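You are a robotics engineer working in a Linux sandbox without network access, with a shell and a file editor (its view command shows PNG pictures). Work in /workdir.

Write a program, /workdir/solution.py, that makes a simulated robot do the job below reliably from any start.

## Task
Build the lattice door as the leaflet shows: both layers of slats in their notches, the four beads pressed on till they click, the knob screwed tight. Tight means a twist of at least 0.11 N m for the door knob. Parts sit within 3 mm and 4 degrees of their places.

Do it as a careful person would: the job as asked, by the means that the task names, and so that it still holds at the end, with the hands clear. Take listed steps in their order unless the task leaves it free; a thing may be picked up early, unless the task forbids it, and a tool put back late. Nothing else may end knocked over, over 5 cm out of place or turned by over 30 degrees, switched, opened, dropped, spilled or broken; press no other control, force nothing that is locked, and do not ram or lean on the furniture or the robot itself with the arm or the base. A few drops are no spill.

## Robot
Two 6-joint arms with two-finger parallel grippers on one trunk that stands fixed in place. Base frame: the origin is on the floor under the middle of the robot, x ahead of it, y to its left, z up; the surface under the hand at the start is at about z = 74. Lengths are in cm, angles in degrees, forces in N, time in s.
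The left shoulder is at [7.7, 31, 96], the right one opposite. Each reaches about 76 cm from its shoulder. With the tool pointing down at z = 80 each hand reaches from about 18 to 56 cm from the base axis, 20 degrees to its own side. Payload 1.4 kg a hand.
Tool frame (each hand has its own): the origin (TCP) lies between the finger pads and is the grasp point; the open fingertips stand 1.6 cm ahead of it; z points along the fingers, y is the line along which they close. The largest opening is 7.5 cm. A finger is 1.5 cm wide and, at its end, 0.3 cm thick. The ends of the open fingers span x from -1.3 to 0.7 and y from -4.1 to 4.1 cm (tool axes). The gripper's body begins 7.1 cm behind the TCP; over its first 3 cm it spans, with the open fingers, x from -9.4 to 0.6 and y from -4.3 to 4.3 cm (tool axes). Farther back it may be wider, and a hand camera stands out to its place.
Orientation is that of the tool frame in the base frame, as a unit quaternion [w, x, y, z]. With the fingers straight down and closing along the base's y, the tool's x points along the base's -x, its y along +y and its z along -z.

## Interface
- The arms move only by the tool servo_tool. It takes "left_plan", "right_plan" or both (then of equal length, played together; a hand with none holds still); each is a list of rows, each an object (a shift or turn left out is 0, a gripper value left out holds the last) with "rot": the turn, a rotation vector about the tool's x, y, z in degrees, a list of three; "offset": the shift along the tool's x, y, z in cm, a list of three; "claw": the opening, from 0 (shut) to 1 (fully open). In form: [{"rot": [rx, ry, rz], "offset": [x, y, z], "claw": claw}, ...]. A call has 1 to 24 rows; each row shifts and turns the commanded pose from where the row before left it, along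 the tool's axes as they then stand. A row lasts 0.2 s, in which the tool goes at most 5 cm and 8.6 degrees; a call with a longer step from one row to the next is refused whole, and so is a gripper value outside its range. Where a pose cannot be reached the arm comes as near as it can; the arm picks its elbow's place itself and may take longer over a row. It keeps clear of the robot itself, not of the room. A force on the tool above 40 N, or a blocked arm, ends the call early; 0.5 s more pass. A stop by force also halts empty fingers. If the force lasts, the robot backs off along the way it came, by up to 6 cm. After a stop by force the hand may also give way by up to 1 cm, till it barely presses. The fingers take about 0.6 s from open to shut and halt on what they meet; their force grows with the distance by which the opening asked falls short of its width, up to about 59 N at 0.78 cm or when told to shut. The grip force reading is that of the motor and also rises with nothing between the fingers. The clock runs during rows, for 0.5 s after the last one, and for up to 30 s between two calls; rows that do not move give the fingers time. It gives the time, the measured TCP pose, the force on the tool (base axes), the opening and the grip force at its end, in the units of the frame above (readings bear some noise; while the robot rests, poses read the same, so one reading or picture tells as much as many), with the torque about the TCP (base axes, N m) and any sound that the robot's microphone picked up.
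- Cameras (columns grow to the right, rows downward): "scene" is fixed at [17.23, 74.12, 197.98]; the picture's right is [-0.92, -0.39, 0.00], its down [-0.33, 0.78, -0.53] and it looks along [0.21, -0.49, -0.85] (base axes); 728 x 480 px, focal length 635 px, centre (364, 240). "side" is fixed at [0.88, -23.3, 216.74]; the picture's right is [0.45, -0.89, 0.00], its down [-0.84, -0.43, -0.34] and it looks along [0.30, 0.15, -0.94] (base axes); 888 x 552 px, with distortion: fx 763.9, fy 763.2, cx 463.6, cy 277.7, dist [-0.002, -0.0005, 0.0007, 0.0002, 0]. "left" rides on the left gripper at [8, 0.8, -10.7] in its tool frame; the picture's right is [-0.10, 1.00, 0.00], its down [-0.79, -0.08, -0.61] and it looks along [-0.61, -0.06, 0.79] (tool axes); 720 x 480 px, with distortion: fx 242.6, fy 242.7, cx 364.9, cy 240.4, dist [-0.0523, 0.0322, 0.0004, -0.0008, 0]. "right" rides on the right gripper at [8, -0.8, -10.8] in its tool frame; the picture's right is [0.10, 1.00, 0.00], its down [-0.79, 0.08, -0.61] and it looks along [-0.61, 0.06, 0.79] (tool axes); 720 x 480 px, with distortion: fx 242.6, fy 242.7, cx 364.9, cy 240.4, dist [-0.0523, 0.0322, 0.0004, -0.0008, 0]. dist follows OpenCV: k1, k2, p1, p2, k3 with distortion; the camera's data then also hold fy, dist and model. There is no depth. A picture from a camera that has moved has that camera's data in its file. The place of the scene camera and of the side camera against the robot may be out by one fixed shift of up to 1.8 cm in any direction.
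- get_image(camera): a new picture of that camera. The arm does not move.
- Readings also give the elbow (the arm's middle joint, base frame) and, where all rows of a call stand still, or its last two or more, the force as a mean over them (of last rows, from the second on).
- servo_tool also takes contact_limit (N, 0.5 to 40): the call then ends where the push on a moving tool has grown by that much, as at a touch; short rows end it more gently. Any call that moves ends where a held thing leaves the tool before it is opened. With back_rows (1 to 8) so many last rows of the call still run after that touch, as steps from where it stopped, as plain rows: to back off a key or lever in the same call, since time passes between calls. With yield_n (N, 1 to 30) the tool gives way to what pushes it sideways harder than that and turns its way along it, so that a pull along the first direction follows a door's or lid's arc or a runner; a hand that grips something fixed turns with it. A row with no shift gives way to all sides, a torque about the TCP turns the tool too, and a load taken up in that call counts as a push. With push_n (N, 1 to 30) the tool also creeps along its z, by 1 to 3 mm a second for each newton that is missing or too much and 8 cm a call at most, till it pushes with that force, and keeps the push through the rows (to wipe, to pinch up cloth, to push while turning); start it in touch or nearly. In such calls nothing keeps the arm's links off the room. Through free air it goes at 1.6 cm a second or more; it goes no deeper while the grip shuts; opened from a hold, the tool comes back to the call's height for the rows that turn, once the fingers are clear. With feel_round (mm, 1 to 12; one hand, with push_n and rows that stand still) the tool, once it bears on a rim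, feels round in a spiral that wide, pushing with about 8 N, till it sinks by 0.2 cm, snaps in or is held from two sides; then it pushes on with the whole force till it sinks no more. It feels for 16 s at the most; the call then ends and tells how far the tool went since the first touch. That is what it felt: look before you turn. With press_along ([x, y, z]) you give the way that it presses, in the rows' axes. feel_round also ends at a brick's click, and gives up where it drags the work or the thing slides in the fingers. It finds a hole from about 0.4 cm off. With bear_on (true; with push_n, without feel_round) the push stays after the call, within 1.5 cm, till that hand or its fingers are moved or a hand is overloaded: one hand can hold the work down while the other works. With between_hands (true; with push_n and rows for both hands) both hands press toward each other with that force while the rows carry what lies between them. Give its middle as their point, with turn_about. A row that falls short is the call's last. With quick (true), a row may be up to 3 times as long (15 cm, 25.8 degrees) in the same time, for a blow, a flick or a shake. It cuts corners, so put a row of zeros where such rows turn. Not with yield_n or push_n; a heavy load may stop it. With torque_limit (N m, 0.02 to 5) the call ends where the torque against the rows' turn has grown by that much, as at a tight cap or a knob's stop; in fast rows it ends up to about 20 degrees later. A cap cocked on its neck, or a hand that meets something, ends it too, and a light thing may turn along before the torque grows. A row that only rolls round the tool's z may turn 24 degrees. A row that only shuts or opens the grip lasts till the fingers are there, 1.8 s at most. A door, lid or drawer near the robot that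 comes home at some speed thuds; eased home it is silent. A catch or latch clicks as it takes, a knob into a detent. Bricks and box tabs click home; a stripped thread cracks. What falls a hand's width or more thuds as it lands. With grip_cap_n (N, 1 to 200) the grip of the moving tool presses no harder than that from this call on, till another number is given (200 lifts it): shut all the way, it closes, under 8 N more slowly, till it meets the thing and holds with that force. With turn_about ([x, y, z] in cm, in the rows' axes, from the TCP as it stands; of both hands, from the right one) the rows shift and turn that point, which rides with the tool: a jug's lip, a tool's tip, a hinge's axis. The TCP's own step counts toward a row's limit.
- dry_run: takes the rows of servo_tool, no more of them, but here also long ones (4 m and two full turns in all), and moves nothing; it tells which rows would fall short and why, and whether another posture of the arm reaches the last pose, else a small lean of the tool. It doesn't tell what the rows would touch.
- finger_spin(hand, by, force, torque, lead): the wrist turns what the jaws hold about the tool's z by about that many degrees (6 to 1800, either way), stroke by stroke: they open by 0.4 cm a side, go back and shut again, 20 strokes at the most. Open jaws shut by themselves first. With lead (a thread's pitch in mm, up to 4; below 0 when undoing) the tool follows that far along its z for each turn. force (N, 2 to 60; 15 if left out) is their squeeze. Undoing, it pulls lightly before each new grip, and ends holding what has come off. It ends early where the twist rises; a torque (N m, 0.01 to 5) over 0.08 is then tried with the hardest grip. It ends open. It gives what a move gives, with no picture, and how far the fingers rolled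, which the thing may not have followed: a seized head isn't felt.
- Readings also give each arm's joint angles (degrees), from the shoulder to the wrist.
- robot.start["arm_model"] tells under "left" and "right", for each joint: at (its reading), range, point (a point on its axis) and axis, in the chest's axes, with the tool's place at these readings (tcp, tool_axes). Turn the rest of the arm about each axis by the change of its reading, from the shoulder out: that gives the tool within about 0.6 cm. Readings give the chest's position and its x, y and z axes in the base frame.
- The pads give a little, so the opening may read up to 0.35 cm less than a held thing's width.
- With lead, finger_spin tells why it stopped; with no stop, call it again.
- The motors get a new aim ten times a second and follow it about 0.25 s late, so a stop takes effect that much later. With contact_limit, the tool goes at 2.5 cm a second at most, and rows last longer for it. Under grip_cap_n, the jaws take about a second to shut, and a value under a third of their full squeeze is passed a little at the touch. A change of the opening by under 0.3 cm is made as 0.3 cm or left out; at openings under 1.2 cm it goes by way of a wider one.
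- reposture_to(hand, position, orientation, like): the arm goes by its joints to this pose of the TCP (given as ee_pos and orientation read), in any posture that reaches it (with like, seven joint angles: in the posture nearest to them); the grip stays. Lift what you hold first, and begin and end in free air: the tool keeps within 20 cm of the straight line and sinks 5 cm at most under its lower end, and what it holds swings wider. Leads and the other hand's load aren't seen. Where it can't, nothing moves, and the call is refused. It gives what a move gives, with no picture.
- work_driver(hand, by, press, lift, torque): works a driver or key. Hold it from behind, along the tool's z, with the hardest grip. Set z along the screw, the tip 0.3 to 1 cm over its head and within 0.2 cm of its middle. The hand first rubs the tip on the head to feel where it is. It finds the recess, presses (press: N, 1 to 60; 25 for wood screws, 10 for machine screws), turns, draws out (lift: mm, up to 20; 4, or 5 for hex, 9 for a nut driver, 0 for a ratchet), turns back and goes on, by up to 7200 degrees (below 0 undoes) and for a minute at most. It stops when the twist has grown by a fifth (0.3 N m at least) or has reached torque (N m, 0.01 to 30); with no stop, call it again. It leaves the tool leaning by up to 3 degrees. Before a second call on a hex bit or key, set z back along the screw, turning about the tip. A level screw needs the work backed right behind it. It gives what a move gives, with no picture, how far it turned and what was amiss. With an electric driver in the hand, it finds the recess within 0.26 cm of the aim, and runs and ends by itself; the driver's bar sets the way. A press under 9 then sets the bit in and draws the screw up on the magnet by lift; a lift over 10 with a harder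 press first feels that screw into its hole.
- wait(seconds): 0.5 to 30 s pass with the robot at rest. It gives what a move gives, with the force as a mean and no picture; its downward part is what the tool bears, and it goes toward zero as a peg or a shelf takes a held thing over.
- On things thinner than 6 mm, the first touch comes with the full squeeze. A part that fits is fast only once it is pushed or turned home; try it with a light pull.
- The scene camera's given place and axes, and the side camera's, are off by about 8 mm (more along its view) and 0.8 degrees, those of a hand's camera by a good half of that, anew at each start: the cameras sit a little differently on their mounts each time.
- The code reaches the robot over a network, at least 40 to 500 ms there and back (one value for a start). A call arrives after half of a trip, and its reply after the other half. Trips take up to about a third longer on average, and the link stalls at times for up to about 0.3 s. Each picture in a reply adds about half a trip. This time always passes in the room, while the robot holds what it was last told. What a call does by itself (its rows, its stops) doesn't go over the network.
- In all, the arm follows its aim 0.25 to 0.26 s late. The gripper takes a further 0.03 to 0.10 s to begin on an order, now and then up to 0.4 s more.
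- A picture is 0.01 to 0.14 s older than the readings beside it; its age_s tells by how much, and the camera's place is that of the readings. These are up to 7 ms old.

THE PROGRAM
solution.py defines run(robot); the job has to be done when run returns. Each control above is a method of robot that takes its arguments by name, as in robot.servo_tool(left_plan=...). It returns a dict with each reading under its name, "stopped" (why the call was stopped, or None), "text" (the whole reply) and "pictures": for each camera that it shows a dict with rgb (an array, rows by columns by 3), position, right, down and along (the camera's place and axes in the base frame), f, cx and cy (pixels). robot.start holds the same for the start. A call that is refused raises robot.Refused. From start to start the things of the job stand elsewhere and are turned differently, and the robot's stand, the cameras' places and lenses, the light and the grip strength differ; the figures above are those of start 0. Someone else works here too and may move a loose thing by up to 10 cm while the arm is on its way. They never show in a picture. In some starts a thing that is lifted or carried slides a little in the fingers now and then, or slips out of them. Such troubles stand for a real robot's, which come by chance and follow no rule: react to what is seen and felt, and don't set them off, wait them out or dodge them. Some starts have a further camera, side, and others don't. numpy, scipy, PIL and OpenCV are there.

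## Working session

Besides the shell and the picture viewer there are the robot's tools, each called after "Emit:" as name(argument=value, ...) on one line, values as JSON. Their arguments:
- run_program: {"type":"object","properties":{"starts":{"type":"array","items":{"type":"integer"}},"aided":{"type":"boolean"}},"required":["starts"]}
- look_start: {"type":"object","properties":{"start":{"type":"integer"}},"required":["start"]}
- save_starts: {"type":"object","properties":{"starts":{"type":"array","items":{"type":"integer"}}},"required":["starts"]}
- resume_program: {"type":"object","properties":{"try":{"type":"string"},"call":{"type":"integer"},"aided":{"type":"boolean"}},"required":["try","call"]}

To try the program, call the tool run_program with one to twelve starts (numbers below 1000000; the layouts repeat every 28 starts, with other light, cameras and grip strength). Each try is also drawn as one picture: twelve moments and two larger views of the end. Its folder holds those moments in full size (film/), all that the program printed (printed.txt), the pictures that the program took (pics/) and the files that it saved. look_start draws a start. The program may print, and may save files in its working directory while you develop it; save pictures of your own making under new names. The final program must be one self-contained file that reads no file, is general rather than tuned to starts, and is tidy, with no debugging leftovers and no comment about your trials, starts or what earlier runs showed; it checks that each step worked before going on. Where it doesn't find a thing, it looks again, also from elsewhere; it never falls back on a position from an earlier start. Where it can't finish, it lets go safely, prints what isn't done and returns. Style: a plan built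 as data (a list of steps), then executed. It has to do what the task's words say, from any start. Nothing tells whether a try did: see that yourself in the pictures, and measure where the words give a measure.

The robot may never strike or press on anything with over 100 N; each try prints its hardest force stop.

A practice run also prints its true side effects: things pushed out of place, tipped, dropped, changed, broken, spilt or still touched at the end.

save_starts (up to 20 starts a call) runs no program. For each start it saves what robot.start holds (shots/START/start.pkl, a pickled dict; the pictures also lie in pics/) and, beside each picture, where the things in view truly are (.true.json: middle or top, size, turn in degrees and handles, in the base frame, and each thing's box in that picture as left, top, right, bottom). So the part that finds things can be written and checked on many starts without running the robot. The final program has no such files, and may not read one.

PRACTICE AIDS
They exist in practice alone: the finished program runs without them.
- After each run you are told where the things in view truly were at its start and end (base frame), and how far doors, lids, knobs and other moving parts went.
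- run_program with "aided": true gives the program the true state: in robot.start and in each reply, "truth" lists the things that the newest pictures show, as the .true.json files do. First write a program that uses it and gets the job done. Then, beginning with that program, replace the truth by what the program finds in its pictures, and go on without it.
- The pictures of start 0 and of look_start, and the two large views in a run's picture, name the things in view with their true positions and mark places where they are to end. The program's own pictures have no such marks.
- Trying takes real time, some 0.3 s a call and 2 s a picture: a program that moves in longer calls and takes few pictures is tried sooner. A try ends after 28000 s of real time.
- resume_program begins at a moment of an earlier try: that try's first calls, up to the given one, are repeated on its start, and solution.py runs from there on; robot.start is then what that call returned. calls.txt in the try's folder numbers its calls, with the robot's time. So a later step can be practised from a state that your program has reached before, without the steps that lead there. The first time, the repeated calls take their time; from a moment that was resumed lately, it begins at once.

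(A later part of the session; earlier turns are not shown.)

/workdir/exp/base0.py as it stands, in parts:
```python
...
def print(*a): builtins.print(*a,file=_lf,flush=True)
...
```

```bash
cd /workdir && ls runs/047_start318/pics | sort -n | grep png | head -40 | tr '\n' ' '; python3 - <<'EOF'
import cv2,numpy as np,glob
np.set_printoptions(precision=2,suppress=True,linewidth=200)
d='runs/047_start318/pics/'
fs=sorted([f for f in glob.glob(d+'*_left.png') if not f.split('/')[-1].startswith('000')],key=lambda f:int(f.split('/')[-1].split('_')[0]))
def at(n,pts):
    im=cv2.GaussianBlur(cv2.imread(fs[n])[...,::-1].astype(np.float32),(0,0),1.2)
    for name,(x,y) in pts.items():
        c=im[int(y*1.2),int(x*1.2)];l=np.log(c+4);print(n,name,c.round(),'r-g %.2f g-b %.2f'%(l[0]-l[1],l[1]-l[2]))
at(0,dict(long=(90,105),med=(150,150),short=(200,68),med2=(292,230),bead=(213,180),table=(260,120),table2=(130,50),table3=(350,120),knob=(304,168)))
at(3,dict(long=(283,170),med=(326,185),short=(360,77),med2=(477,190),bead=(420,185),table=(430,100),table2=(260,90),table3=(520,40),table4=(300,170),knob=(484,115),far=(100,238)))
at(4,dict(long=(395,125),med=(445,130),short=(485,170),bead=(525,110),table=(420,60),table2=(470,110),table3=(100,230)))
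for f in sorted(glob.glob(d+'0[0-6]*.png')):
    im=cv2.imread(f);print(f.split('/')[-1],im.mean().round(),(im.max(2)>=250).mean().round(2),end=' | ')
print()
rows=[]
for r in sorted(glob.glob('runs/0[34]*_start*')):
    for h in('left','right'):
        fs=sorted([f for f in glob.glob(r+f'/pics/*_{h}.png') if not f.split('/')[-1].startswith('000')],key=lambda f:int(f.split('/')[-1].split('_')[0]))
        if len(fs)<30: continue
        ims=[cv2.imread(f) for f in fs[:6]];s=cv2.imread(r+f'/pics/000_{h}.png')
        rows.append((np.mean([im.mean() for im in ims]),np.mean([(im[:240].max(2)>=250).mean() for im in ims]),s.mean(),r[5:],h))
rows.sort(reverse=True);print(len(rows))
for r in rows[:14]+rows[len(rows)//2:][:1]+rows[-6:]:print('%.0f %.2f %.0f'%r[:3],*r[3:])
EOF
```

```text
000_left.png 000_right.png 000_scene.png 000_side.png 002_left.png 005_left.png 007_left.png 010_left.png 012_left.png 014_left.png 017_left.png 019_left.png 022_left.png 024_left.png 027_left.png 029_left.png 033_right.png 035_right.png 038_right.png 040_right.png 042_right.png 045_right.png 047_right.png 050_right.png 052_right.png 055_right.png 057_right.png 060_right.png 064_left.png 067_left.png 071_right.png 074_right.png 076_right.png 081_left.png 084_left.png 087_right.png 090_right.png 093_right.png 098_right.png 102_right.png 0 long [255. 183.  42.] r-g 0.33 g-b 1.40
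0 med [255. 221.  64.] r-g 0.14 g-b 1.20
0 short [255. 203.  59.] r-g 0.22 g-b 1.20
0 med2 [254. 163.  26.] r-g 0.43 g-b 1.71
0 bead [160.  73.  26.] r-g 0.75 g-b 0.94
0 table [224. 247. 185.] r-g -0.09 g-b 0.28
0 table2 [254. 254. 221.] r-g -0.00 g-b 0.14
0 table3 [254. 255. 228.] r-g -0.00 g-b 0.11
0 knob [231. 207.  93.] r-g 0.11 g-b 0.78
3 long [254. 203.  51.] r-g 0.22 g-b 1.33
3 med [255. 224.  54.] r-g 0.13 g-b 1.36
3 short [255. 197.  44.] r-g 0.25 g-b 1.44
3 med2 [254. 204.  36.] r-g 0.22 g-b 1.64
3 bead [146.  67.  15.] r-g 0.75 g-b 1.31
3 table [227. 249. 183.] r-g -0.09 g-b 0.30
3 table2 [255. 254. 223.] r-g 0.00 g-b 0.13
3 table3 [254. 254. 232.] r-g 0.00 g-b 0.09
3 table4 [254. 255. 212.] r-g -0.00 g-b 0.18
3 knob [253. 215.  48.] r-g 0.16 g-b 1.44
3 far [255. 254. 158.] r-g 0.00 g-b 0.47
4 long [254. 168.  32.] r-g 0.41 g-b 1.56
4 med [255. 168.  32.] r-g 0.41 g-b 1.57
4 short [219. 136.  16.] r-g 0.47 g-b 1.93
4 bead [115.  50.   9.] r-g 0.79 g-b 1.46
4 table [238. 254. 203.] r-g -0.07 g-b 0.22
4 table2 [153. 171. 113.] r-g -0.11 g-b 0.41
4 table3 [255. 255. 252.] r-g -0.00 g-b 0.01
000_left.png 162.0 0.32 | 000_right.png 104.0 0.0 | 000_scene.png 102.0 0.0 | 000_side.png 94.0 0.0 | 002_left.png 158.0 0.31 | 005_left.png 155.0 0.25 | 007_left.png 166.0 0.34 | 010_left.png 173.0 0.42 | 012_left.png 142.0 0.24 | 014_left.png 158.0 0.32 | 017_left.png 164.0 0.42 | 019_left.png 147.0 0.26 | 022_left.png 156.0 0.31 | 024_left.png 127.0 0.24 | 027_left.png 143.0 0.33 | 029_left.png 145.0 0.32 | 033_right.png 102.0 0.0 | 035_right.png 113.0 0.05 | 038_right.png 103.0 0.0 | 040_right.png 91.0 0.0 | 042_right.png 83.0 0.0 | 045_right.png 93.0 0.0 | 047_right.png 100.0 0.05 | 050_right.png 85.0 0.02 | 052_right.png 81.0 0.01 | 055_right.png 97.0 0.0 | 057_right.png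 92.0 0.0 | 060_right.png 90.0 0.01 | 064_left.png 155.0 0.35 | 067_left.png 149.0 0.34 | 
242
158 0.29 162 047_start318 left
134 0.06 141 036_start100 left
128 0.03 125 032_start56 left
128 0.03 125 031_start56 left
122 0.01 108 045_start305 right
121 0.01 109 040_start217 left
120 0.01 118 032_start40 left
120 0.03 122 035_start124 left
119 0.02 130 030_start38 left
118 0.01 110 047_start317 right
117 0.00 111 040_start217 right
117 0.02 110 047_start313 right
116 0.01 110 032_start45 right
116 0.02 103 036_start105 right
92 0.00 89 036_start126 left
69 0.00 74 039_start200 left
67 0.00 61 042_start227 left
67 0.00 65 045_start309 left
67 0.00 68 036_start102 right
65 0.00 63 035_start111 left
61 0.00 68 042_start227 right
```

```bash
cd /workdir && md5sum solution.py final_solution.py && ls src && wc -l src/*.py && cat src/p2_view.py
```

```text
1c91ec4818c0fffaf84f9130a50a9fcf  solution.py
1c91ec4818c0fffaf84f9130a50a9fcf  final_solution.py
dev.py
p0_geometry.py
p1_arm.py
p2_view.py
p3_door.py
p4_table.py
p5_reach.py
p6_job.py
p7_steps.py
p8_plan.py
    66 src/dev.py
   133 src/p0_geometry.py
   127 src/p1_arm.py
   154 src/p2_view.py
   234 src/p3_door.py
   237 src/p4_table.py
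   335 src/p5_reach.py
   334 src/p6_job.py
   338 src/p7_steps.py
    39 src/p8_plan.py
  1997 total
# ---------------------------------------------------------------- pictures

Fit = namedtuple("Fit", "pose score points matched")


def finger_edges(opening):
    z = np.arange(1.2, -3.3, -0.2)
    thick, back = (np.interp(-z, -FINGER[:, 0], FINGER[:, i]) for i in (1, 2))
    lines = [line * [1, side, 1] for side in (1, -1)
             for line in (vec(FINGER_FRONT, opening / 2 + thick, z), vec(back, opening / 2, z),
                          vec(np.linspace(-0.4, 0.25, 5), opening / 2, TIP))]
    return np.vstack(lines), unit(np.vstack([np.gradient(line, axis=0) for line in lines]))


def corners(size, bottom=0.0):
    """The corners of a box that stands on its origin."""
    length, width, height = size
    return vec(*grid([-length / 2, length / 2], [-width / 2, width / 2], [bottom, height]))


class View:
    """A picture of a hand camera, with the arm's joints at that moment."""

    def __init__(self, arm):
        picture = arm.robot.get_image(camera=arm.name)["pictures"][arm.name]
        self.arm, self.q, self.opening = arm, arm.q, arm.width
        self.rgb = picture["rgb"]
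        self.focal = np.array([picture["f"], picture.get("fy", picture["f"])])
        self.centre = np.array([picture["cx"], picture["cy"]])
        self.dist = picture.get("dist", np.zeros(5))
        keep(self)

    @property
    def tool(self):
        return self.arm.tool_at(self.q)

    @property
    def camera(self):
        return self.tool @ self.arm.mount()

    def project(self, points):
        """Pixels of points given in the camera's axes."""
        x, y = (points[..., i] / np.maximum(points[..., 2], 0.5) for i in (0, 1))
        k1, k2, p1, p2, k3 = self.dist
        r = x * x + y * y
        gain = 1 + r * (k1 + r * (k2 + r * k3))
        ideal = np.stack([x * gain + 2 * p1 * x * y + p2 * (r + 2 * x * x),
                          y * gain + 2 * p2 * x * y + p1 * (r + 2 * y * y)], -1)
        return ideal * self.focal + self.centre

    def mask(self, solids, margin=4):
        """The pixels that these convex solids cover, each given by points in the base frame."""
        covered = np.zeros(self.rgb.shape[:2], np.uint8)
        to_camera, share = inv(self.camera), np.linspace(0, 1, 25)[:, None, None, None]
        for solid in solids:
            points = apply(to_camera, solid)
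            points = (share * points[:, None] + (1 - share) * points[None]).reshape(-1, 3)
            points = points[points[:, 2] > 0.4 * norm(points, axis=1)]
            if len(points):
                cv2.fillConvexPoly(covered, cv2.convexHull(self.project(points).round().astype(np.int32)), 1)
        return cv2.dilate(covered, np.ones((2 * margin + 1,) * 2)) > 0

    def body_mask(self, margin=4):
        body = vec(*grid([-9.4, 1.2], [-4.6, 4.6], [-6.6, -14]))
        knuckles = vec(*grid([-6, 0.9], np.array([-1, 1]) * (self.opening / 2 + 2.7), [-5.2, -7.5]))
        return self.mask([apply(self.tool, solid) for solid in (body, knuckles)], margin)

    def gripper_mask(self, margin=4):
        outline = np.vstack([(TIP, 0.35, -0.6), FINGER])
        finger = np.array([(x, self.opening / 2 + y, z) for z, thick, back in outline
                           for x in (back, FINGER_FRONT) for y in (0, thick)])
        halves = [part * [1, side, 1] for side in (1, -1) for part in (finger[:20], finger[16:])]
        return self.mask([apply(self.tool, solid) for solid in halves], margin) | self.body_mask(margin)

    def in_sight(self, points, hidden):
        """Pixels of points in the camera's axes, and which of them the picture shows."""
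        pixels = self.project(points)
        height, width = hidden.shape
        seen = (points[..., 2] > 1) & (pixels > 3).all(-1) & (pixels < (width - 4, height - 4)).all(-1)
        column, row = pixels[seen].astype(int).T
        seen[seen] = ~hidden[row, column]
        return pixels, seen

    def shows(self, points):
        return self.in_sight(apply(inv(self.camera), points), self.gripper_mask())[1].all()

    def sample(self, image, pixels):
        pixels = pixels.astype(np.float32)
        return cv2.remap(image, pixels[..., 0], pixels[..., 1], cv2.INTER_LINEAR, borderMode=cv2.BORDER_REPLICATE)

    def nearest_edges(self, tone, pixels, along, radius):
        """For each pixel, the offset and the contrast of the likeliest edge across its line."""
        across = along[:, ::-1] * [-1, 1]
        offsets = np.arange(-radius - 1, radius + 1.01, 0.5)
        line = pixels[:, None] + across[:, None] * offsets[:, None]
        profile = sum(self.sample(tone, line + step * along[:, None]) for step in (-1, 0, 1)) / 3
        slope, offsets = profile[:, :-2] - profile[:, 2:], offsets[2:-2]
        slope = norm(slope, axis=2) if tone.ndim == 3 else np.maximum(slope, 0)
        before, middle, after = slope[:, :-2], slope[:, 1:-1], slope[:, 2:]
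        merit = middle * (middle >= before) * (middle >= after) * np.exp(-0.5 * (offsets / radius) ** 2)
        best = np.arange(len(pixels)), merit.argmax(1)
        bend = np.minimum(before[best] - 2 * middle[best] + after[best], -1e-6)
        offset = offsets[best[1]] + np.clip(0.25 * (before[best] - after[best]) / bend, -0.5, 0.5)
        return across, offset, middle[best] * (merit[best] > 4)

    def fit(self, edges, guess, spread, radii, hidden, by_colour=False, pivot=(0, 0, 0)):
        """The pose near the guess at which a model's edges lie on the picture's.

        edges(eye) gives points and directions in the model's axes; spread is the trust in
        the guess along these axes and about them at the pivot, radii the search widths in pixels.
        With by_colour only edges count that have wood on their left and the table on their right.
        """
        tone = 80 * np.clip(self.colours[..., 0], 0.05, 0.55) if by_colour else self.tone
        start, back, change = inv(self.camera) @ guess @ pose(pivot), inv(pose(pivot)), np.zeros(6)
        prior = 1 / np.array(spread, float) ** 2
        for radius in radii:
            model = start @ nudge(change) @ back
            points, directions = edges(inv(model)[:3, 3])
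            pixels, seen = self.in_sight(apply(model, points), hidden)
            points, directions, pixels = points[seen], directions[seen], pixels[seen]
            if len(points) < 12:
                return Fit(guess, 0.0, points, np.zeros(len(points), bool))
            along = unit(self.project(apply(model, points + 0.01 * directions)) - pixels)
            across, offset, contrast = self.nearest_edges(tone, pixels, along, radius)
            trust = np.minimum(contrast / 12, 1) ** 2 * min(1, 60 / len(points)) / 0.3 ** 2
            for _ in range(5):
                trials = start @ nudge(change + np.vstack([np.zeros(6), 0.001 * np.eye(6)])) @ back
                misses = ((self.project(apply(trials, points)) - pixels) * across).sum(-1) - offset
                miss, slopes = misses[0], (misses[1:] - misses[0]) / 0.001
                weighted = slopes * trust / (1 + (miss / (radius / 5 + 0.1)) ** 2)
                change -= np.linalg.solve(weighted @ slopes.T + np.diag(prior), weighted @ miss + prior * change)
        matched = (contrast > 0) & (abs(miss) < 0.4 * radii[-1])
        return Fit(self.camera @ start @ nudge(change) @ back, matched.mean(), points, matched)

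    @cached_property
    def tone(self):
        return cv2.GaussianBlur((255 * (np.arange(256, dtype=np.float32) / 255) ** 1.3)[self.rgb], (0, 0), 0.6)

    @cached_property
    def colours(self):
        """Redness, brightness and paleness of each pixel against the table's, all as logarithms."""
        red, green, blue = cv2.split(np.log(cv2.GaussianBlur(self.rgb.astype(np.float32), (0, 0), 0.8) + 4))
        colours = np.dstack([red - green, red, green - blue - 4 * (red - green)])
        plane = vec(*grid(np.arange(22, 76, 0.7), np.arange(-83, 84, 0.7), TABLE))
        pixels, seen = self.in_sight(apply(inv(self.camera), plane), self.gripper_mask(12))
        if not seen.any():
            raise Trouble("the table is not in the picture")
        seen &= abs(plane[:, 1]) <= max(55, np.percentile(abs(plane[seen, 1]), 40))
        column, row = pixels[seen].astype(int).T
        found = colours[row, column]
        greenest = found[:, 0] < np.percentile(found[:, 0], 15) + 0.12
        return colours - np.median(found[greenest], axis=0)
```

```bash
cd /workdir && ls runs | tail -30 && ls runs/047_start318 && ls runs/047_start318/pics | head -80 && cat runs/047_start318/printed.txt | head -40
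```

```text
042_start231
042_start232
042_start233
043_start233
044_start233
045_start300
045_start301
045_start302
045_start303
045_start304
045_start305
045_start306
045_start307
045_start308
045_start309
045_start310
045_start311
046_start304
047_start312
047_start313
047_start314
047_start315
047_start316
047_start317
047_start318
047_start319
047_start320
047_start321
047_start322
047_start323
calls.txt
film
film.png
pics
printed.txt
solution.py
000_left.json
000_left.png
000_right.json
000_right.png
000_scene.json
000_scene.png
000_side.json
000_side.png
002_left.json
002_left.png
005_left.json
005_left.png
007_left.json
007_left.png
010_left.json
010_left.png
012_left.json
012_left.png
014_left.json
014_left.png
017_left.json
017_left.png
019_left.json
019_left.png
022_left.json
022_left.png
024_left.json
024_left.png
027_left.json
027_left.png
029_left.json
029_left.png
033_right.json
033_right.png
035_right.json
035_right.png
038_right.json
038_right.png
040_right.json
040_right.png
042_right.json
042_right.png
045_right.json
045_right.png
047_right.json
047_right.png
050_right.json
050_right.png
052_right.json
052_right.png
055_right.json
055_right.png
057_right.json
057_right.png
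060_right.json
060_right.png
064_left.json
064_left.png
067_left.json
067_left.png
071_right.json
071_right.png
074_right.json
074_right.png
076_right.json
076_right.png
081_left.json
081_left.png
084_left.json
084_left.png
087_right.json
087_right.png
090_right.json
090_right.png
093_right.json
093_right.png
098_right.json
098_right.png
102_right.json
102_right.png
lay one lower short slat: the short slat is out of reach
lay one upper long slat: no long slat is to be seen
lay one upper long slat: no long slat is to be seen
lay one upper long slat: no long slat is to be seen
lay one upper long slat: no long slat is to be seen
lay one upper long slat: no long slat is to be seen
lay one upper long slat: no long slat is to be seen
lay one upper long slat: no long slat is to be seen
lay one upper long slat: no long slat is to be seen
lay one upper long slat: no long slat is to be seen
lay one upper long slat: no long slat is to be seen
Not done: lay one upper long slat; lay one upper medium slat; lay one upper medium slat; lay one upper short slat; lay one upper short slat; press on one long bead; press on one long bead; press on one short bead; press on one short bead; bring the stud within reach; screw the knob tight
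```

```bash
cd /workdir && cat src/p4_table.py && cat src/p3_door.py
```

```text
# ---------------------------------------------------------------- the table and what lies on it

CELL = 0.25
MAP_X, MAP_Y = np.arange(8, 100, CELL), np.arange(-84, 84, CELL)
MAP_POINTS = vec(MAP_X[:, None], MAP_Y[None], TABLE + 0.45)
# Wood is redder than WOOD; the slats are paler than PALE, the frame and the beads darker, the knob paler than BRASS.
WOOD, PALE, BRASS = 0.27, -1.6, -1.3


def mosaic(views, covered):
    """The colours of the table's plane from above, and where it was seen."""
    total, weight = np.zeros(MAP_POINTS.shape), np.zeros(MAP_POINTS.shape[:2])
    for view in views:
        eye = view.camera[:3, 3]
        pixels, seen = view.in_sight(apply(inv(view.camera), MAP_POINTS), view.gripper_mask(6) | view.mask(covered, 2))
        sharpness = seen * ((eye[2] - TABLE) / norm(MAP_POINTS - eye, axis=-1) ** 3) ** 2
        sharpness *= np.where(MAP_Y * view.arm.side > -10, 1, 0.1)
        total += sharpness[..., None] * view.sample(view.colours, pixels)
        weight += sharpness
    seen = weight > 2e-10
    return total / np.maximum(weight, 1e-12)[..., None] * seen[..., None], seen


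def cells(points):
    """The map's rows and columns under these points."""
    return (np.clip(((points[..., 0] - MAP_X[0]) / CELL).round().astype(int), 0, len(MAP_X) - 1),
            np.clip(((points[..., 1] - MAP_Y[0]) / CELL).round().astype(int), 0, len(MAP_Y) - 1))


def footprint(points, margin=0.0):
    """The cells under a convex solid, widened by the margin."""
    covered = np.zeros(MAP_POINTS.shape[:2], np.uint8)
    cv2.fillConvexPoly(covered, cv2.convexHull(np.stack(cells(points)[::-1], -1).astype(np.int32)), 1)
    return distance_to(covered > 0) <= margin


def distance_to(region):
    return cv2.distanceTransform((~region).astype(np.uint8), cv2.DIST_L2, 5) * CELL


def blobs(region):
    count, labels = cv2.connectedComponents(region.astype(np.uint8), connectivity=4)
    areas = np.bincount(labels.ravel()) * CELL ** 2
    return [labels == i for i in range(1, count) if areas[i] > 2]


def best_bar(evidence, kinds, centre, reach):
    """The bar that covers most of the evidence (1 for, -1 against) near the centre, with its gain."""
    offsets = np.arange(-reach, reach, CELL)
    patch = vec(offsets[:, None], offsets[None], 0)
    best = (-np.inf,)
    for yaw in np.arange(0, 180, 1.5):
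        turned = flat(*centre, TABLE, yaw)
        picture = evidence[cells(apply(turned, patch))]
        for kind in kinds:
            box = tuple(int(round(side / CELL)) for side in kind.size[1::-1])
            gains = cv2.boxFilter(picture, -1, box, normalize=False, borderType=cv2.BORDER_CONSTANT) * CELL ** 2
            row, column = np.unravel_index(gains.argmax(), gains.shape)
            if gains[row, column] > best[0]:
                half_cell = [CELL / 2 * (side % 2 == 0) for side in box[::-1]]
                middle = offsets[row] - half_cell[0], offsets[column] - half_cell[1], 0
                best = gains[row, column], Part(kind, turned @ pose(middle))
    return best


class Part:
    """A loose part: x along it, the origin on its underside."""

    def __init__(self, kind, where):
        self.kind, self.pose = kind, where

    @property
    def solid(self):
        return apply(self.pose, corners(self.kind.size))


def level(m):
    """The pose flat on the table that is nearest to this one."""
    return flat(m[0, 3], m[1, 3], TABLE, yaw_of(m))


def locate_bar(view, kind, guess):
    """The slat or bead that lies on the table near the guess, flat or on edge, or None."""
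    hidden, spread, fits = view.gripper_mask(), (1, 1, 0.01, 0.02, 0.02, 3), []
    height, width, length = sorted(kind.size)
    for shape, doubt in ((Kind(kind.name, (length, width, height)), 0), (Kind(kind.name, (length, height, width)), 0.1)):
        rough = view.fit(partial(bar_outline, shape), guess, spread, (16, 10, 6, 4), hidden, by_colour=True)
        fine = view.fit(partial(bar_edges, shape), rough.pose, spread, (3, 2), hidden)
        fits.append(((rough.score + fine.score) / 2 - doubt, Part(shape, level(fine.pose))))
    score, part = max(fits, key=lambda fit: fit[0])
    trace("bar fit", [round(float(fit[0]), 2) for fit in fits], twist(inv(guess) @ part.pose))
    return part if score > 0.55 else None


def locate_knob(view, guess):
    """The knob, standing or lying, whose silhouette covers the brass near the guess best, or None."""
    zoom, to_camera = 2, inv(view.camera)
    corner = view.project(apply(to_camera, raised(guess, 1.3)[:3, 3])) - 50
    window = corner + np.dstack(np.meshgrid(*[np.arange(0, 100, 1 / zoom)] * 2))
    brassy = np.minimum(view.colours[..., 0] / 0.15 - 1, (view.colours[..., 2] - BRASS) / 0.4)
    brass = view.sample(np.clip(brassy, -1, 1) * ~view.gripper_mask(2), window)
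    pieces = [np.vstack([circle(radius, 24) + (0, 0, z) for z, radius in piece]) for piece in KNOB_PROFILE]

    def silhouette(kind, x):
        where = to_camera @ guess @ flat(*x[:2], 0, 30 * x[2]) @ (LYING if kind == LYING_KNOB else np.eye(4))
        covered = np.zeros(brass.shape, np.uint8)
        for piece in pieces:
            outline = (view.project(apply(where, piece)) - corner) * zoom * 16
            cv2.fillConvexPoly(covered, cv2.convexHull(outline.astype(np.int32)), 1, shift=4)
        return covered

    fits = []
    for kind, turn in [(KNOB, 0)] + [(LYING_KNOB, turn) for turn in range(0, 12, 2)]:
        simplex = np.vstack([np.zeros(3), 0.6 * np.eye(3)]) + (0, 0, turn)
        result = minimize(lambda x: -(silhouette(kind, x) * brass).sum(), simplex[0], method="Nelder-Mead",
                          options={"initial_simplex": simplex, "xatol": 0.01, "fatol": 2})
        fits.append((result.fun, kind, result.x * (1, 1, kind == LYING_KNOB)))
    _, kind, x = min(fits, key=lambda fit: fit[0])
    inside = silhouette(kind, x) > 0
    around = (cv2.dilate(inside.astype(np.uint8), np.ones((15, 15))) > 0) & ~inside
    contrast = brass[inside].sum() / (inside.sum() + 1) - brass[around].sum() / (around.sum() + 1)
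    trace("knob fit", kind.name, x * (1, 1, 30), "contrast", float(contrast), [int(-f[0]) for f in fits])
    return Part(kind, guess @ flat(*x[:2], 0, 30 * x[2])) if contrast > 1 else None


def locate(view, kind, guess):
    return locate_knob(view, guess) if kind in KNOBS else locate_bar(view, kind, guess)


def relief(door, parts):
    """How high the door and the loose parts stand over each cell."""
    heights = door.height(apply(inv(door.pose), MAP_POINTS))
    for part in parts:
        heights[footprint(part.solid)] = part.kind.size[2]
    return heights


def resting(kind, spots, heights):
    """The poses in which a bar comes to rest when it falls on the relief at these spots."""
    along = np.linspace(-0.5, 0.5, 16) * kind.size[0]
    under = cv2.dilate(heights, np.ones((5, 5)))[cells(apply(spots, vec(along, 0, 0)))]
    slopes = (under[:, None, 8:] - under[:, :8, None]) / (along[8:] - along[:8, None])
    middles = (under[:, :8, None] - slopes * along[:8, None]).reshape(len(spots), -1)
    slope = slopes.reshape(len(spots), -1)[range(len(spots)), middles.argmax(1)]
    return spots @ pose(vec(0, 0, middles.max(1)), vec(0, -np.degrees(np.arctan(slope)), 0))


def locate_fallen(views, fallen, door, parts):
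    """A bar that fell near this pose, found by its edges and by wood of its colour where none is known to be, or None."""
    kind, heights = fallen.kind, relief(door, parts)
    alike = SLATS if kind in SLATS else BEADS
    known = [part.solid for part in parts if part.kind in alike]
    known += [apply(door.pose @ place.pose, corners(place.kind.size)) for place in door.filled if place.kind in alike]
    if kind in BEADS:
        rail = corners((FRAME_SIZE, (FRAME_SIZE - WINDOW) / 2, FRAME_TOP)) + (0, (FRAME_SIZE + WINDOW) / 4, 0)
        known += list(apply(door.pose @ flat(0, 0, 0, [0, 90, 180, 270]), rail))
    evidence = []
    for view in views:
        its_colour = (view.colours[..., 0] > WOOD) & ((view.colours[..., 2] > PALE) == (kind in SLATS))
        evidence.append((view, np.where(its_colour, np.where(view.mask(known, 2), 0.1, 1), -1), view.gripper_mask()))
    top = vec(*grid(np.linspace(-0.48, 0.48, 24), [-0.4, 0, 0.4], [1])) * kind.size

    def cover(poses):
        shares = []
        for view, image, hidden in evidence:
            pixels, seen = view.in_sight(apply(inv(view.camera) @ poses, top), hidden)
            column, row = (pixels * seen[..., None]).round().astype(int).transpose(2, 0, 1)
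            shares.append((image[row, column] * seen).mean(1))
        return np.mean(shares, axis=0)

    def refined(guess):
        for view, _, hidden in evidence:
            guess = view.fit(partial(bar_top, kind), guess, (0.4, 0.3, 0.03, 0.5, 0.3, 3), (8, 5, 3), hidden).pose
        scores = [view.fit(partial(bar_top, kind), guess, (0.1, 0.06, 0.06, 1, 0.3, 0.3), (3, 2), hidden).score
                  for view, _, hidden in evidence]
        return min(scores) + cover(guess[None])[0], guess

    x, y, yaw = grid(*[np.arange(-11, 11.1, 0.6)] * 2, np.arange(-90, 90, 3))
    poses = resting(kind, level(fallen.pose) @ flat(x, y, 0, yaw), heights)
    score, best = max(map(refined, poses[np.argsort(-cover(poses))[:60]]), key=lambda pair: pair[0])
    trace("fallen", kind.name, float(score), float(cover(best[None])[0]), best[:3, 3], yaw_of(best))
    return Part(kind, best) if score > 0.75 else None


def opened(region, width):
    """The region without all that is narrower than the width."""
    kernel = np.ones((int(width / CELL) | 1,) * 2)
    return cv2.morphologyEx(region.astype(np.uint8), cv2.MORPH_OPEN, kernel) > 0


def find_parts(colours, seen, top):
    """The slats and beads that a mosaic shows on the table's top, and what may be the knob, the likeliest first."""
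    def surrounded(solid):
        beside = footprint(solid, 1.5) & ~footprint(solid, 0.7) & seen
        return (abs(redness[beside]) < 0.2).sum() / (beside.sum() + 1)

    redness, parts, knobs = colours[..., 0], [], []
    wood = (redness > WOOD) & top
    for blob in blobs(wood & (distance_to(opened(wood, 5.5)) > 2)):
        points = MAP_POINTS[blob]
        centre, reach = points[:, :2].mean(0), norm(np.ptp(points, axis=0)) / 2 + 3
        if reach < 6.5 and surrounded(points) > 0.6:
            knobs.append((np.maximum(redness[blob] - WOOD, 0).sum(), Part(LYING_KNOB, flat(*centre, TABLE, 0))))
        near = distance_to(blob) < 0.6
        rest = near.copy()
        while 6.5 < reach < 30 and rest.sum() * CELL ** 2 > 14:
            evidence = np.where(near, np.clip(redness / WOOD - 1, -1, rest), -1.0 * seen).astype(np.float32)
            _, part = best_bar(evidence, BARS, centre, reach)
            dark = np.median(colours[footprint(part.solid), 2]) < PALE
            other_wood = colours[..., 2] > -2.45 * redness if dark else colours[..., 2] < -2.65 * redness
            evidence[(evidence > 0) & other_wood] *= 0.3
            gain, part = best_bar(evidence, BEADS if dark else SLATS, centre, reach)
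            if gain < (0.72 if dark else 0.55) * np.prod(part.kind.size[:2]) or surrounded(part.solid) < 0.3:
                break
            trace("found", part.kind.name, part.pose[:2, 3], yaw_of(part.pose), "gain", gain / np.prod(part.kind.size[:2]), "red", float(np.percentile(redness[footprint(part.solid)], 75)), "free", surrounded(part.solid))
            parts.append(part)
            rest &= ~footprint(part.solid, 0.5)
    trace("knobs", [(round(float(a), 1), k.pose[:2, 3]) for a, k in knobs])
    return parts + [knob for size, knob in sorted(knobs, key=lambda pair: -pair[0])[:3] if size > 3]


class Table:
    """What a survey shows: the top, the loose parts on it and the tall things to keep off."""

    def __init__(self, views, door, top=None):
        plate = corners((2 * PLATE[0], 2 * PLATE[1], PLATE[2]), bottom=80)
        colours, seen = mosaic(views, [door.solid, plate])
        bare = seen & (abs(colours[..., 0]) < 0.13) & (colours[..., 1] < 0.45)
        wide = [blob for blob in blobs(opened(bare, 4)) if blob.sum() * CELL ** 2 > 200 and MAP_POINTS[blob][:, 0].mean() > 25]
        self.top = footprint(MAP_POINTS[np.any(wide, axis=0)]) if top is None else top
        self.to_edge = distance_to(~self.top)
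        found = [part for part in find_parts(colours, seen, self.to_edge > 0.5) if self.to_edge[cells(part.pose[:3, 3])] > 1.6]
        knobs = (locate_knob(view, part.pose) for part in found if part.kind in KNOBS
                 for view in sorted(views, key=lambda view: norm(view.camera[:3, 3] - part.pose[:3, 3])) if view.shows(part.solid))
        self.parts = [part for part in found if part.kind in BARS] + list(islice(filter(None, knobs), 1))
        known = [bare, ~self.top, footprint(door.solid, 3)] + [footprint(part.solid, 1.5) for part in self.parts]
        self.to_tall = distance_to(opened(~np.any(known, axis=0), 4))
# ---------------------------------------------------------------- the door and its parts
# The door's axes: the origin on the table under the window's middle, x toward the hinges.

Kind = namedtuple("Kind", "name size")
SLATS = [Kind(name + " slat", (length, 1.8, 0.9)) for name, length in (("long", 28.6), ("medium", 20.6), ("short", 12.6))]
LONG_SLAT = SLATS[0]
LONG_BEAD, SHORT_BEAD = BEADS = [Kind("long bead", (22.4, 2.4, 1.0)), Kind("short bead", (17.5, 2.4, 1.0))]
KNOB, LYING_KNOB = KNOBS = [Kind("knob", (2.45, 2.45, 3.3)), Kind("lying knob", (3.3, 2.45, 2.45))]
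BARS = SLATS + BEADS
# The knob's foot, neck and head as heights and radii, and its axes within those of the lying knob.
KNOB_PROFILE = [[(0, 1.03), (1.06, 1.03)], [(1.06, 0.67), (1.41, 0.67)], [(1.41, 0.67), (1.95, 1.21), (2.81, 1.21), (3.3, 0.57)]]
LYING = pose((0.8, 0, 1.225), (0, 84, 0)) @ pose((0, 0, -2.45))

FRAME_SIZE, WINDOW, FRAME_TOP, PIN_TOP = 28.0, 18.0, 2.6, 3.5
NOTCH_PLAY, SLAT_PITCH, BEAD_OFFSET, PIN_OFFSET, HOLE_RADIUS = 0.07, 4.0, 10.0, 7.1, 0.35
STUD = np.array([-12.8, 0, PIN_TOP])
FRAME_BOX = corners((FRAME_SIZE, FRAME_SIZE, FRAME_TOP))


class Place:
    """Where a part belongs in the door (x along it, y away from the door's middle, the origin
    on its underside), and how far from its middle the fingers may hold it there."""

    def __init__(self, name, kind, where, leeway):
        self.name, self.kind, self.pose, self.leeway = name, kind, where, leeway


def slat_layer(name, yaw, floor):
    return [Place(f"{name} {SLATS[abs(row)].name}", SLATS[abs(row)],
                  flat(0, 0, floor, yaw + 180 * (row < 0)) @ pose((0, SLAT_PITCH * abs(row), 0)),
                  SLATS[abs(row)].size[0] / 2 - 5.5) for row in (0, 1, -1, 2, -2)]


def bead_pair(kind, yaw):
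    return [Place(kind.name, kind, flat(0, 0, FRAME_TOP, yaw + turn) @ pose((0, BEAD_OFFSET, 0)), 5.0) for turn in (0, 180)]


LOWER_SLATS, UPPER_SLATS = slat_layer("lower", 45, 0.8), slat_layer("upper", 135, 1.7)
LONG_BEADS, SHORT_BEADS = bead_pair(LONG_BEAD, 0), bead_pair(SHORT_BEAD, 90)
KNOB_PLACE = Place("knob", KNOB, flat(*STUD[:2], FRAME_TOP, 0), 1.0)
PLACES = LOWER_SLATS + UPPER_SLATS + LONG_BEADS + SHORT_BEADS + [KNOB_PLACE]


def rim(length, width, step=0.3):
    """Points round a rectangle, with the rim's direction and its outward normal at each."""
    points, directions = [], []
    ends = vec(np.array([1, 1, -1, -1, 1]) * length / 2, np.array([-1, 1, 1, -1, -1]) * width / 2, 0)
    for a, b in zip(ends, ends[1:]):
        count = int(np.clip(norm(b - a) / step, 10, 60))
        points.append(a + (b - a) * ((np.arange(count) + 0.7) / (count + 0.4))[:, None])
        directions.append(np.tile(unit(b - a), (count, 1)))
    directions = np.vstack(directions)
    return np.vstack(points), directions, np.cross(directions, (0, 0, 1))


def circle(radius, count):
    angles = np.arange(count) * 2 * np.pi / count
    return radius * vec(np.cos(angles), np.sin(angles), 0)


def bar_outline(kind, eye):
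    """The outline of a slat or bead as seen from the eye."""
    points, directions, normals = rim(*kind.size[:2], 0.2)
    return points + vec(0, 0, kind.size[2] * (((eye - points) * normals).sum(1) <= 0)), directions


def bar_top(kind, eye):
    """The rim of a bar's top and of its holes."""
    points, directions, _ = rim(*kind.size[:2], 0.2)
    for x in (PIN_OFFSET, -PIN_OFFSET) if kind in BEADS else ():
        points = np.vstack([points, circle(HOLE_RADIUS, 14) + (x, 0, 0)])
        directions = np.vstack([directions, np.cross(circle(1, 14), (0, 0, 1))])
    return points + (0, 0, kind.size[2]), directions


def bar_edges(kind, eye):
    """A bar's outline, with its holes and the top of the end that faces the eye."""
    points, directions = bar_top(kind, eye)
    at_end = abs(points[:, 0]) > kind.size[0] / 2 - 0.01
    inner = (abs(points[:, 1]) < kind.size[1] / 2 - 0.01) & (~at_end | (eye[0] / points[:, 0] > 1))
    return [np.vstack([outer, own[inner]]) for outer, own in zip(bar_outline(kind, eye), (points, directions))]


def notch_for(place):
    return place.pose, place.kind.size[0] + 2 * NOTCH_PLAY, place.kind.size[1] + 2 * NOTCH_PLAY, place.pose[2, 3]


class Door:
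    """The frame with the parts that are in it so far, as a relief of blocks: pose, length, width and height."""

    def __init__(self):
        self.pose, self.filled = None, []
        self.blocks = ([(np.eye(4), FRAME_SIZE, FRAME_SIZE, FRAME_TOP)] + [notch_for(place) for place in UPPER_SLATS + LOWER_SLATS]
                       + [(np.eye(4), WINDOW, WINDOW, 0)])
        self.steps = [self.steps_round(block) for block in self.blocks]

    @property
    def solid(self):
        return apply(self.pose, FRAME_BOX)

    def axis_toward(self, direction):
        """The direction along the frame's rails that is nearest to this one."""
        axes = (self.pose @ flat(0, 0, 0, [0, 90, 180, 270]))[:, :3, 0]
        return axes[(axes @ direction).argmax()]

    def add(self, place):
        self.filled.append(place)
        self.blocks.append((place.pose, *place.kind.size[:2], place.pose[2, 3] + place.kind.size[2]))
        self.steps = [self.steps_round(block) for block in self.blocks]

    def steps_round(self, block):
        """The relief's steps along a block's rim: feet, directions with the higher side on their
        left, heights, whether they rise from the table and whether they lie within the frame."""
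        where, length, width, _ = block
        line, along, out = rim(length, width, 0.25)
        line, along, out = apply(where, line) * [1, 1, 0], along @ where[:3, :3].T, out @ where[:3, :3].T
        sides = np.array([-0.12, -0.01, 0.01, 0.12])[:, None, None, None]
        levels = self.height(line + sides * out + np.array([-0.13, 0, 0.13])[:, None, None] * along)
        far_in, inside, outside, far_out = levels[:, 1]
        chosen = (np.ptp(levels, axis=1) == 0).all(0) & ((inside - outside) * (far_in - far_out) > 0.01)
        along *= np.sign(inside - outside)[:, None]
        high, low = np.maximum(inside, outside), np.minimum(inside, outside)
        return [a[chosen] for a in (line, along, high, low == 0, np.full(len(line), length != FRAME_SIZE))]

    def height(self, points):
        heights = np.zeros(points.shape[:-1])
        for block, length, width, top in self.blocks:
            local = abs((points[..., :2] - block[:2, 3]) @ block[:2, :2])
            heights[(local[..., 0] < length / 2) & (local[..., 1] < width / 2)] = top
        return heights

    def open_to(self, eye, points):
        """Which of these points the door does not hide from the eye."""
        rays = eye - points
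        share = np.linspace(0.02, 1, 16)[:, None] * (PIN_TOP + 0.2 - points[:, 2]) / rays[:, 2]
        way = points + share[..., None] * rays
        return (self.height(way) <= way[..., 2]).all(0)

    def edges(self, eye, outline_only=False):
        feet, directions, tops, on_table, inner = map(np.concatenate, zip(*self.steps))
        facing = ((eye - feet) * np.cross(directions, (0, 0, 1))).sum(1) > 0
        on_table &= ~(inner & bool(self.filled))
        at_foot = on_table & facing
        at_top = on_table & ~facing if outline_only else inner | ~facing
        points = np.vstack([feet[at_foot], (feet + vec(0, 0, tops))[at_top]])
        directions = np.vstack([directions[at_foot], directions[at_top]])
        seen = self.open_to(eye, points)
        return points[seen], directions[seen]

    def fit(self, view, guess, covered=()):
        """The door's pose in a picture, sought ever wider round the guess till it fits."""
        hidden = view.gripper_mask() | view.mask(covered)
        outline, fits = partial(self.edges, outline_only=True), []
        for doubt in range(3):
            start = guess
            if doubt > 1:
                start = view.fit(outline, start, [1.5] * 3 + [3] * 3, (36, 24, 16, 10), hidden, by_colour=True).pose
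            if doubt > 0:
                start = view.fit(outline, start, [0.5] * 3 + [1] * 3, (14, 9, 6), hidden).pose
            fits.append(view.fit(self.edges, start, [0.3] * 3 + [0.5] * 3, (6, 4, 3, 2), hidden))
            if fits[-1].score > 0.74 and is_door(fits[-1]):
                break
        return max(fits, key=lambda fit: fit.matched.sum())

    def search(self, view):
        """The best fit of the door anywhere in a picture, whichever way round it lies."""
        cell = 0.5
        xs, ys = np.arange(10, 90, cell), np.arange(-50, 50, cell)
        plane = vec(xs[:, None], ys[None], TABLE + FRAME_TOP / 2)
        pixels, seen = view.in_sight(apply(inv(view.camera), plane), view.gripper_mask(10))
        wood = view.sample(np.clip(view.colours[..., 0] / 0.2 - 1, -1, 1), pixels) * seen
        offsets = np.arange(-44, 45) * cell
        best = []
        for yaw in range(0, 90, 6):
            distance = abs(apply(flat(0, 0, 0, -yaw), vec(offsets[:, None], offsets[None], 0))).max(-1)
            zones = [distance < WINDOW / 2 - 0.5, distance < FRAME_SIZE / 2 + 0.5, distance < FRAME_SIZE / 2 + 2.5]
            pattern = np.select(zones, [0.18 * min(len(self.filled), 10) - 1.5, 1, -1])
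            match = cv2.filter2D(wood, -1, pattern, borderType=cv2.BORDER_CONSTANT)
            row, column = np.unravel_index(match.argmax(), match.shape)
            best.append((match.max(), xs[row], ys[column], yaw))
        _, x, y, yaw = max(best)
        return self.fit(view, flat(x, y, TABLE, yaw))

    def stud_sign(self, view, guess):
        """How much less red than the wood round it the spot is where the steel stud should be."""
        spots = np.vstack([STUD - vec(0, 0, np.linspace(0.1, 0.7, 4)), circle(1, 12) * (1, 1.6, 0) + (STUD[0], 0, FRAME_TOP)])
        pixels, seen = view.in_sight(apply(inv(view.camera) @ guess, spots), view.gripper_mask())
        redness = view.sample(view.colours[..., 0], pixels[None])[0]
        return (np.median(redness[4:]) - redness[:4].mean()) * seen.all()


def is_door(fit):
    return fit.score > 0.55 and fit.matched.sum() > 130


def locate_fingers(view):
    """Where the middle between the open fingers lies in the camera's axes, or None."""
    fit = view.fit(lambda eye: finger_edges(view.opening), view.tool, [0.5] * 6, (16, 10, 6, 3, 2), np.zeros(view.rgb.shape[:2], bool))
    return (inv(view.camera) @ fit.pose)[:3, 3] if fit.score > 0.75 else None


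def calibrate(arms, sightings, fingers, door_pose):
    """Fits the arms' errors to the door as their cameras saw it. Returns its pose and the misfits in cm.

    sightings holds (arm, joints, the door in the camera's axes), fingers (arm, the TCP in these axes).
    """
    count = len(ERROR_SPREAD)

    def misfits(x):
        door = inv(flat(x[-3], x[-2], TABLE, x[-1]))
        views, rest = [], []
        for index, arm in enumerate(arms):
            errors = x[index * count:(index + 1) * count]
            own = [(q, seen) for other, q, seen in sightings if other is arm]
            if own:
                q, seen = map(np.array, zip(*own))
                views.append(twist(door @ arm.tool_at(q, errors) @ arm.mount(errors) @ seen))
            tips = [tip for other, tip in fingers if other is arm]
            if tips:
                rest.append(apply(arm.mount(errors), np.median(tips, axis=0)) / 0.04)
            rest.append((errors - USUAL_ERRORS) / ERROR_SPREAD)
        return np.vstack(views), np.concatenate(rest)

    def residuals(x):
        views, rest = misfits(x)
        return np.concatenate([(views / ([0.09] * 3 + [0.17] * 3)).ravel(), rest])

    start = np.concatenate([arm.errors for arm in arms] + [door_pose[:2, 3], [yaw_of(door_pose)]])
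    x = least_squares(residuals, start, loss="soft_l1", f_scale=2, max_nfev=30).x
    for index, arm in enumerate(arms):
        arm.errors = x[index * count:(index + 1) * count]
    return flat(x[-3], x[-2], TABLE, x[-1]), norm(misfits(x)[0][:, :3], axis=1)
```

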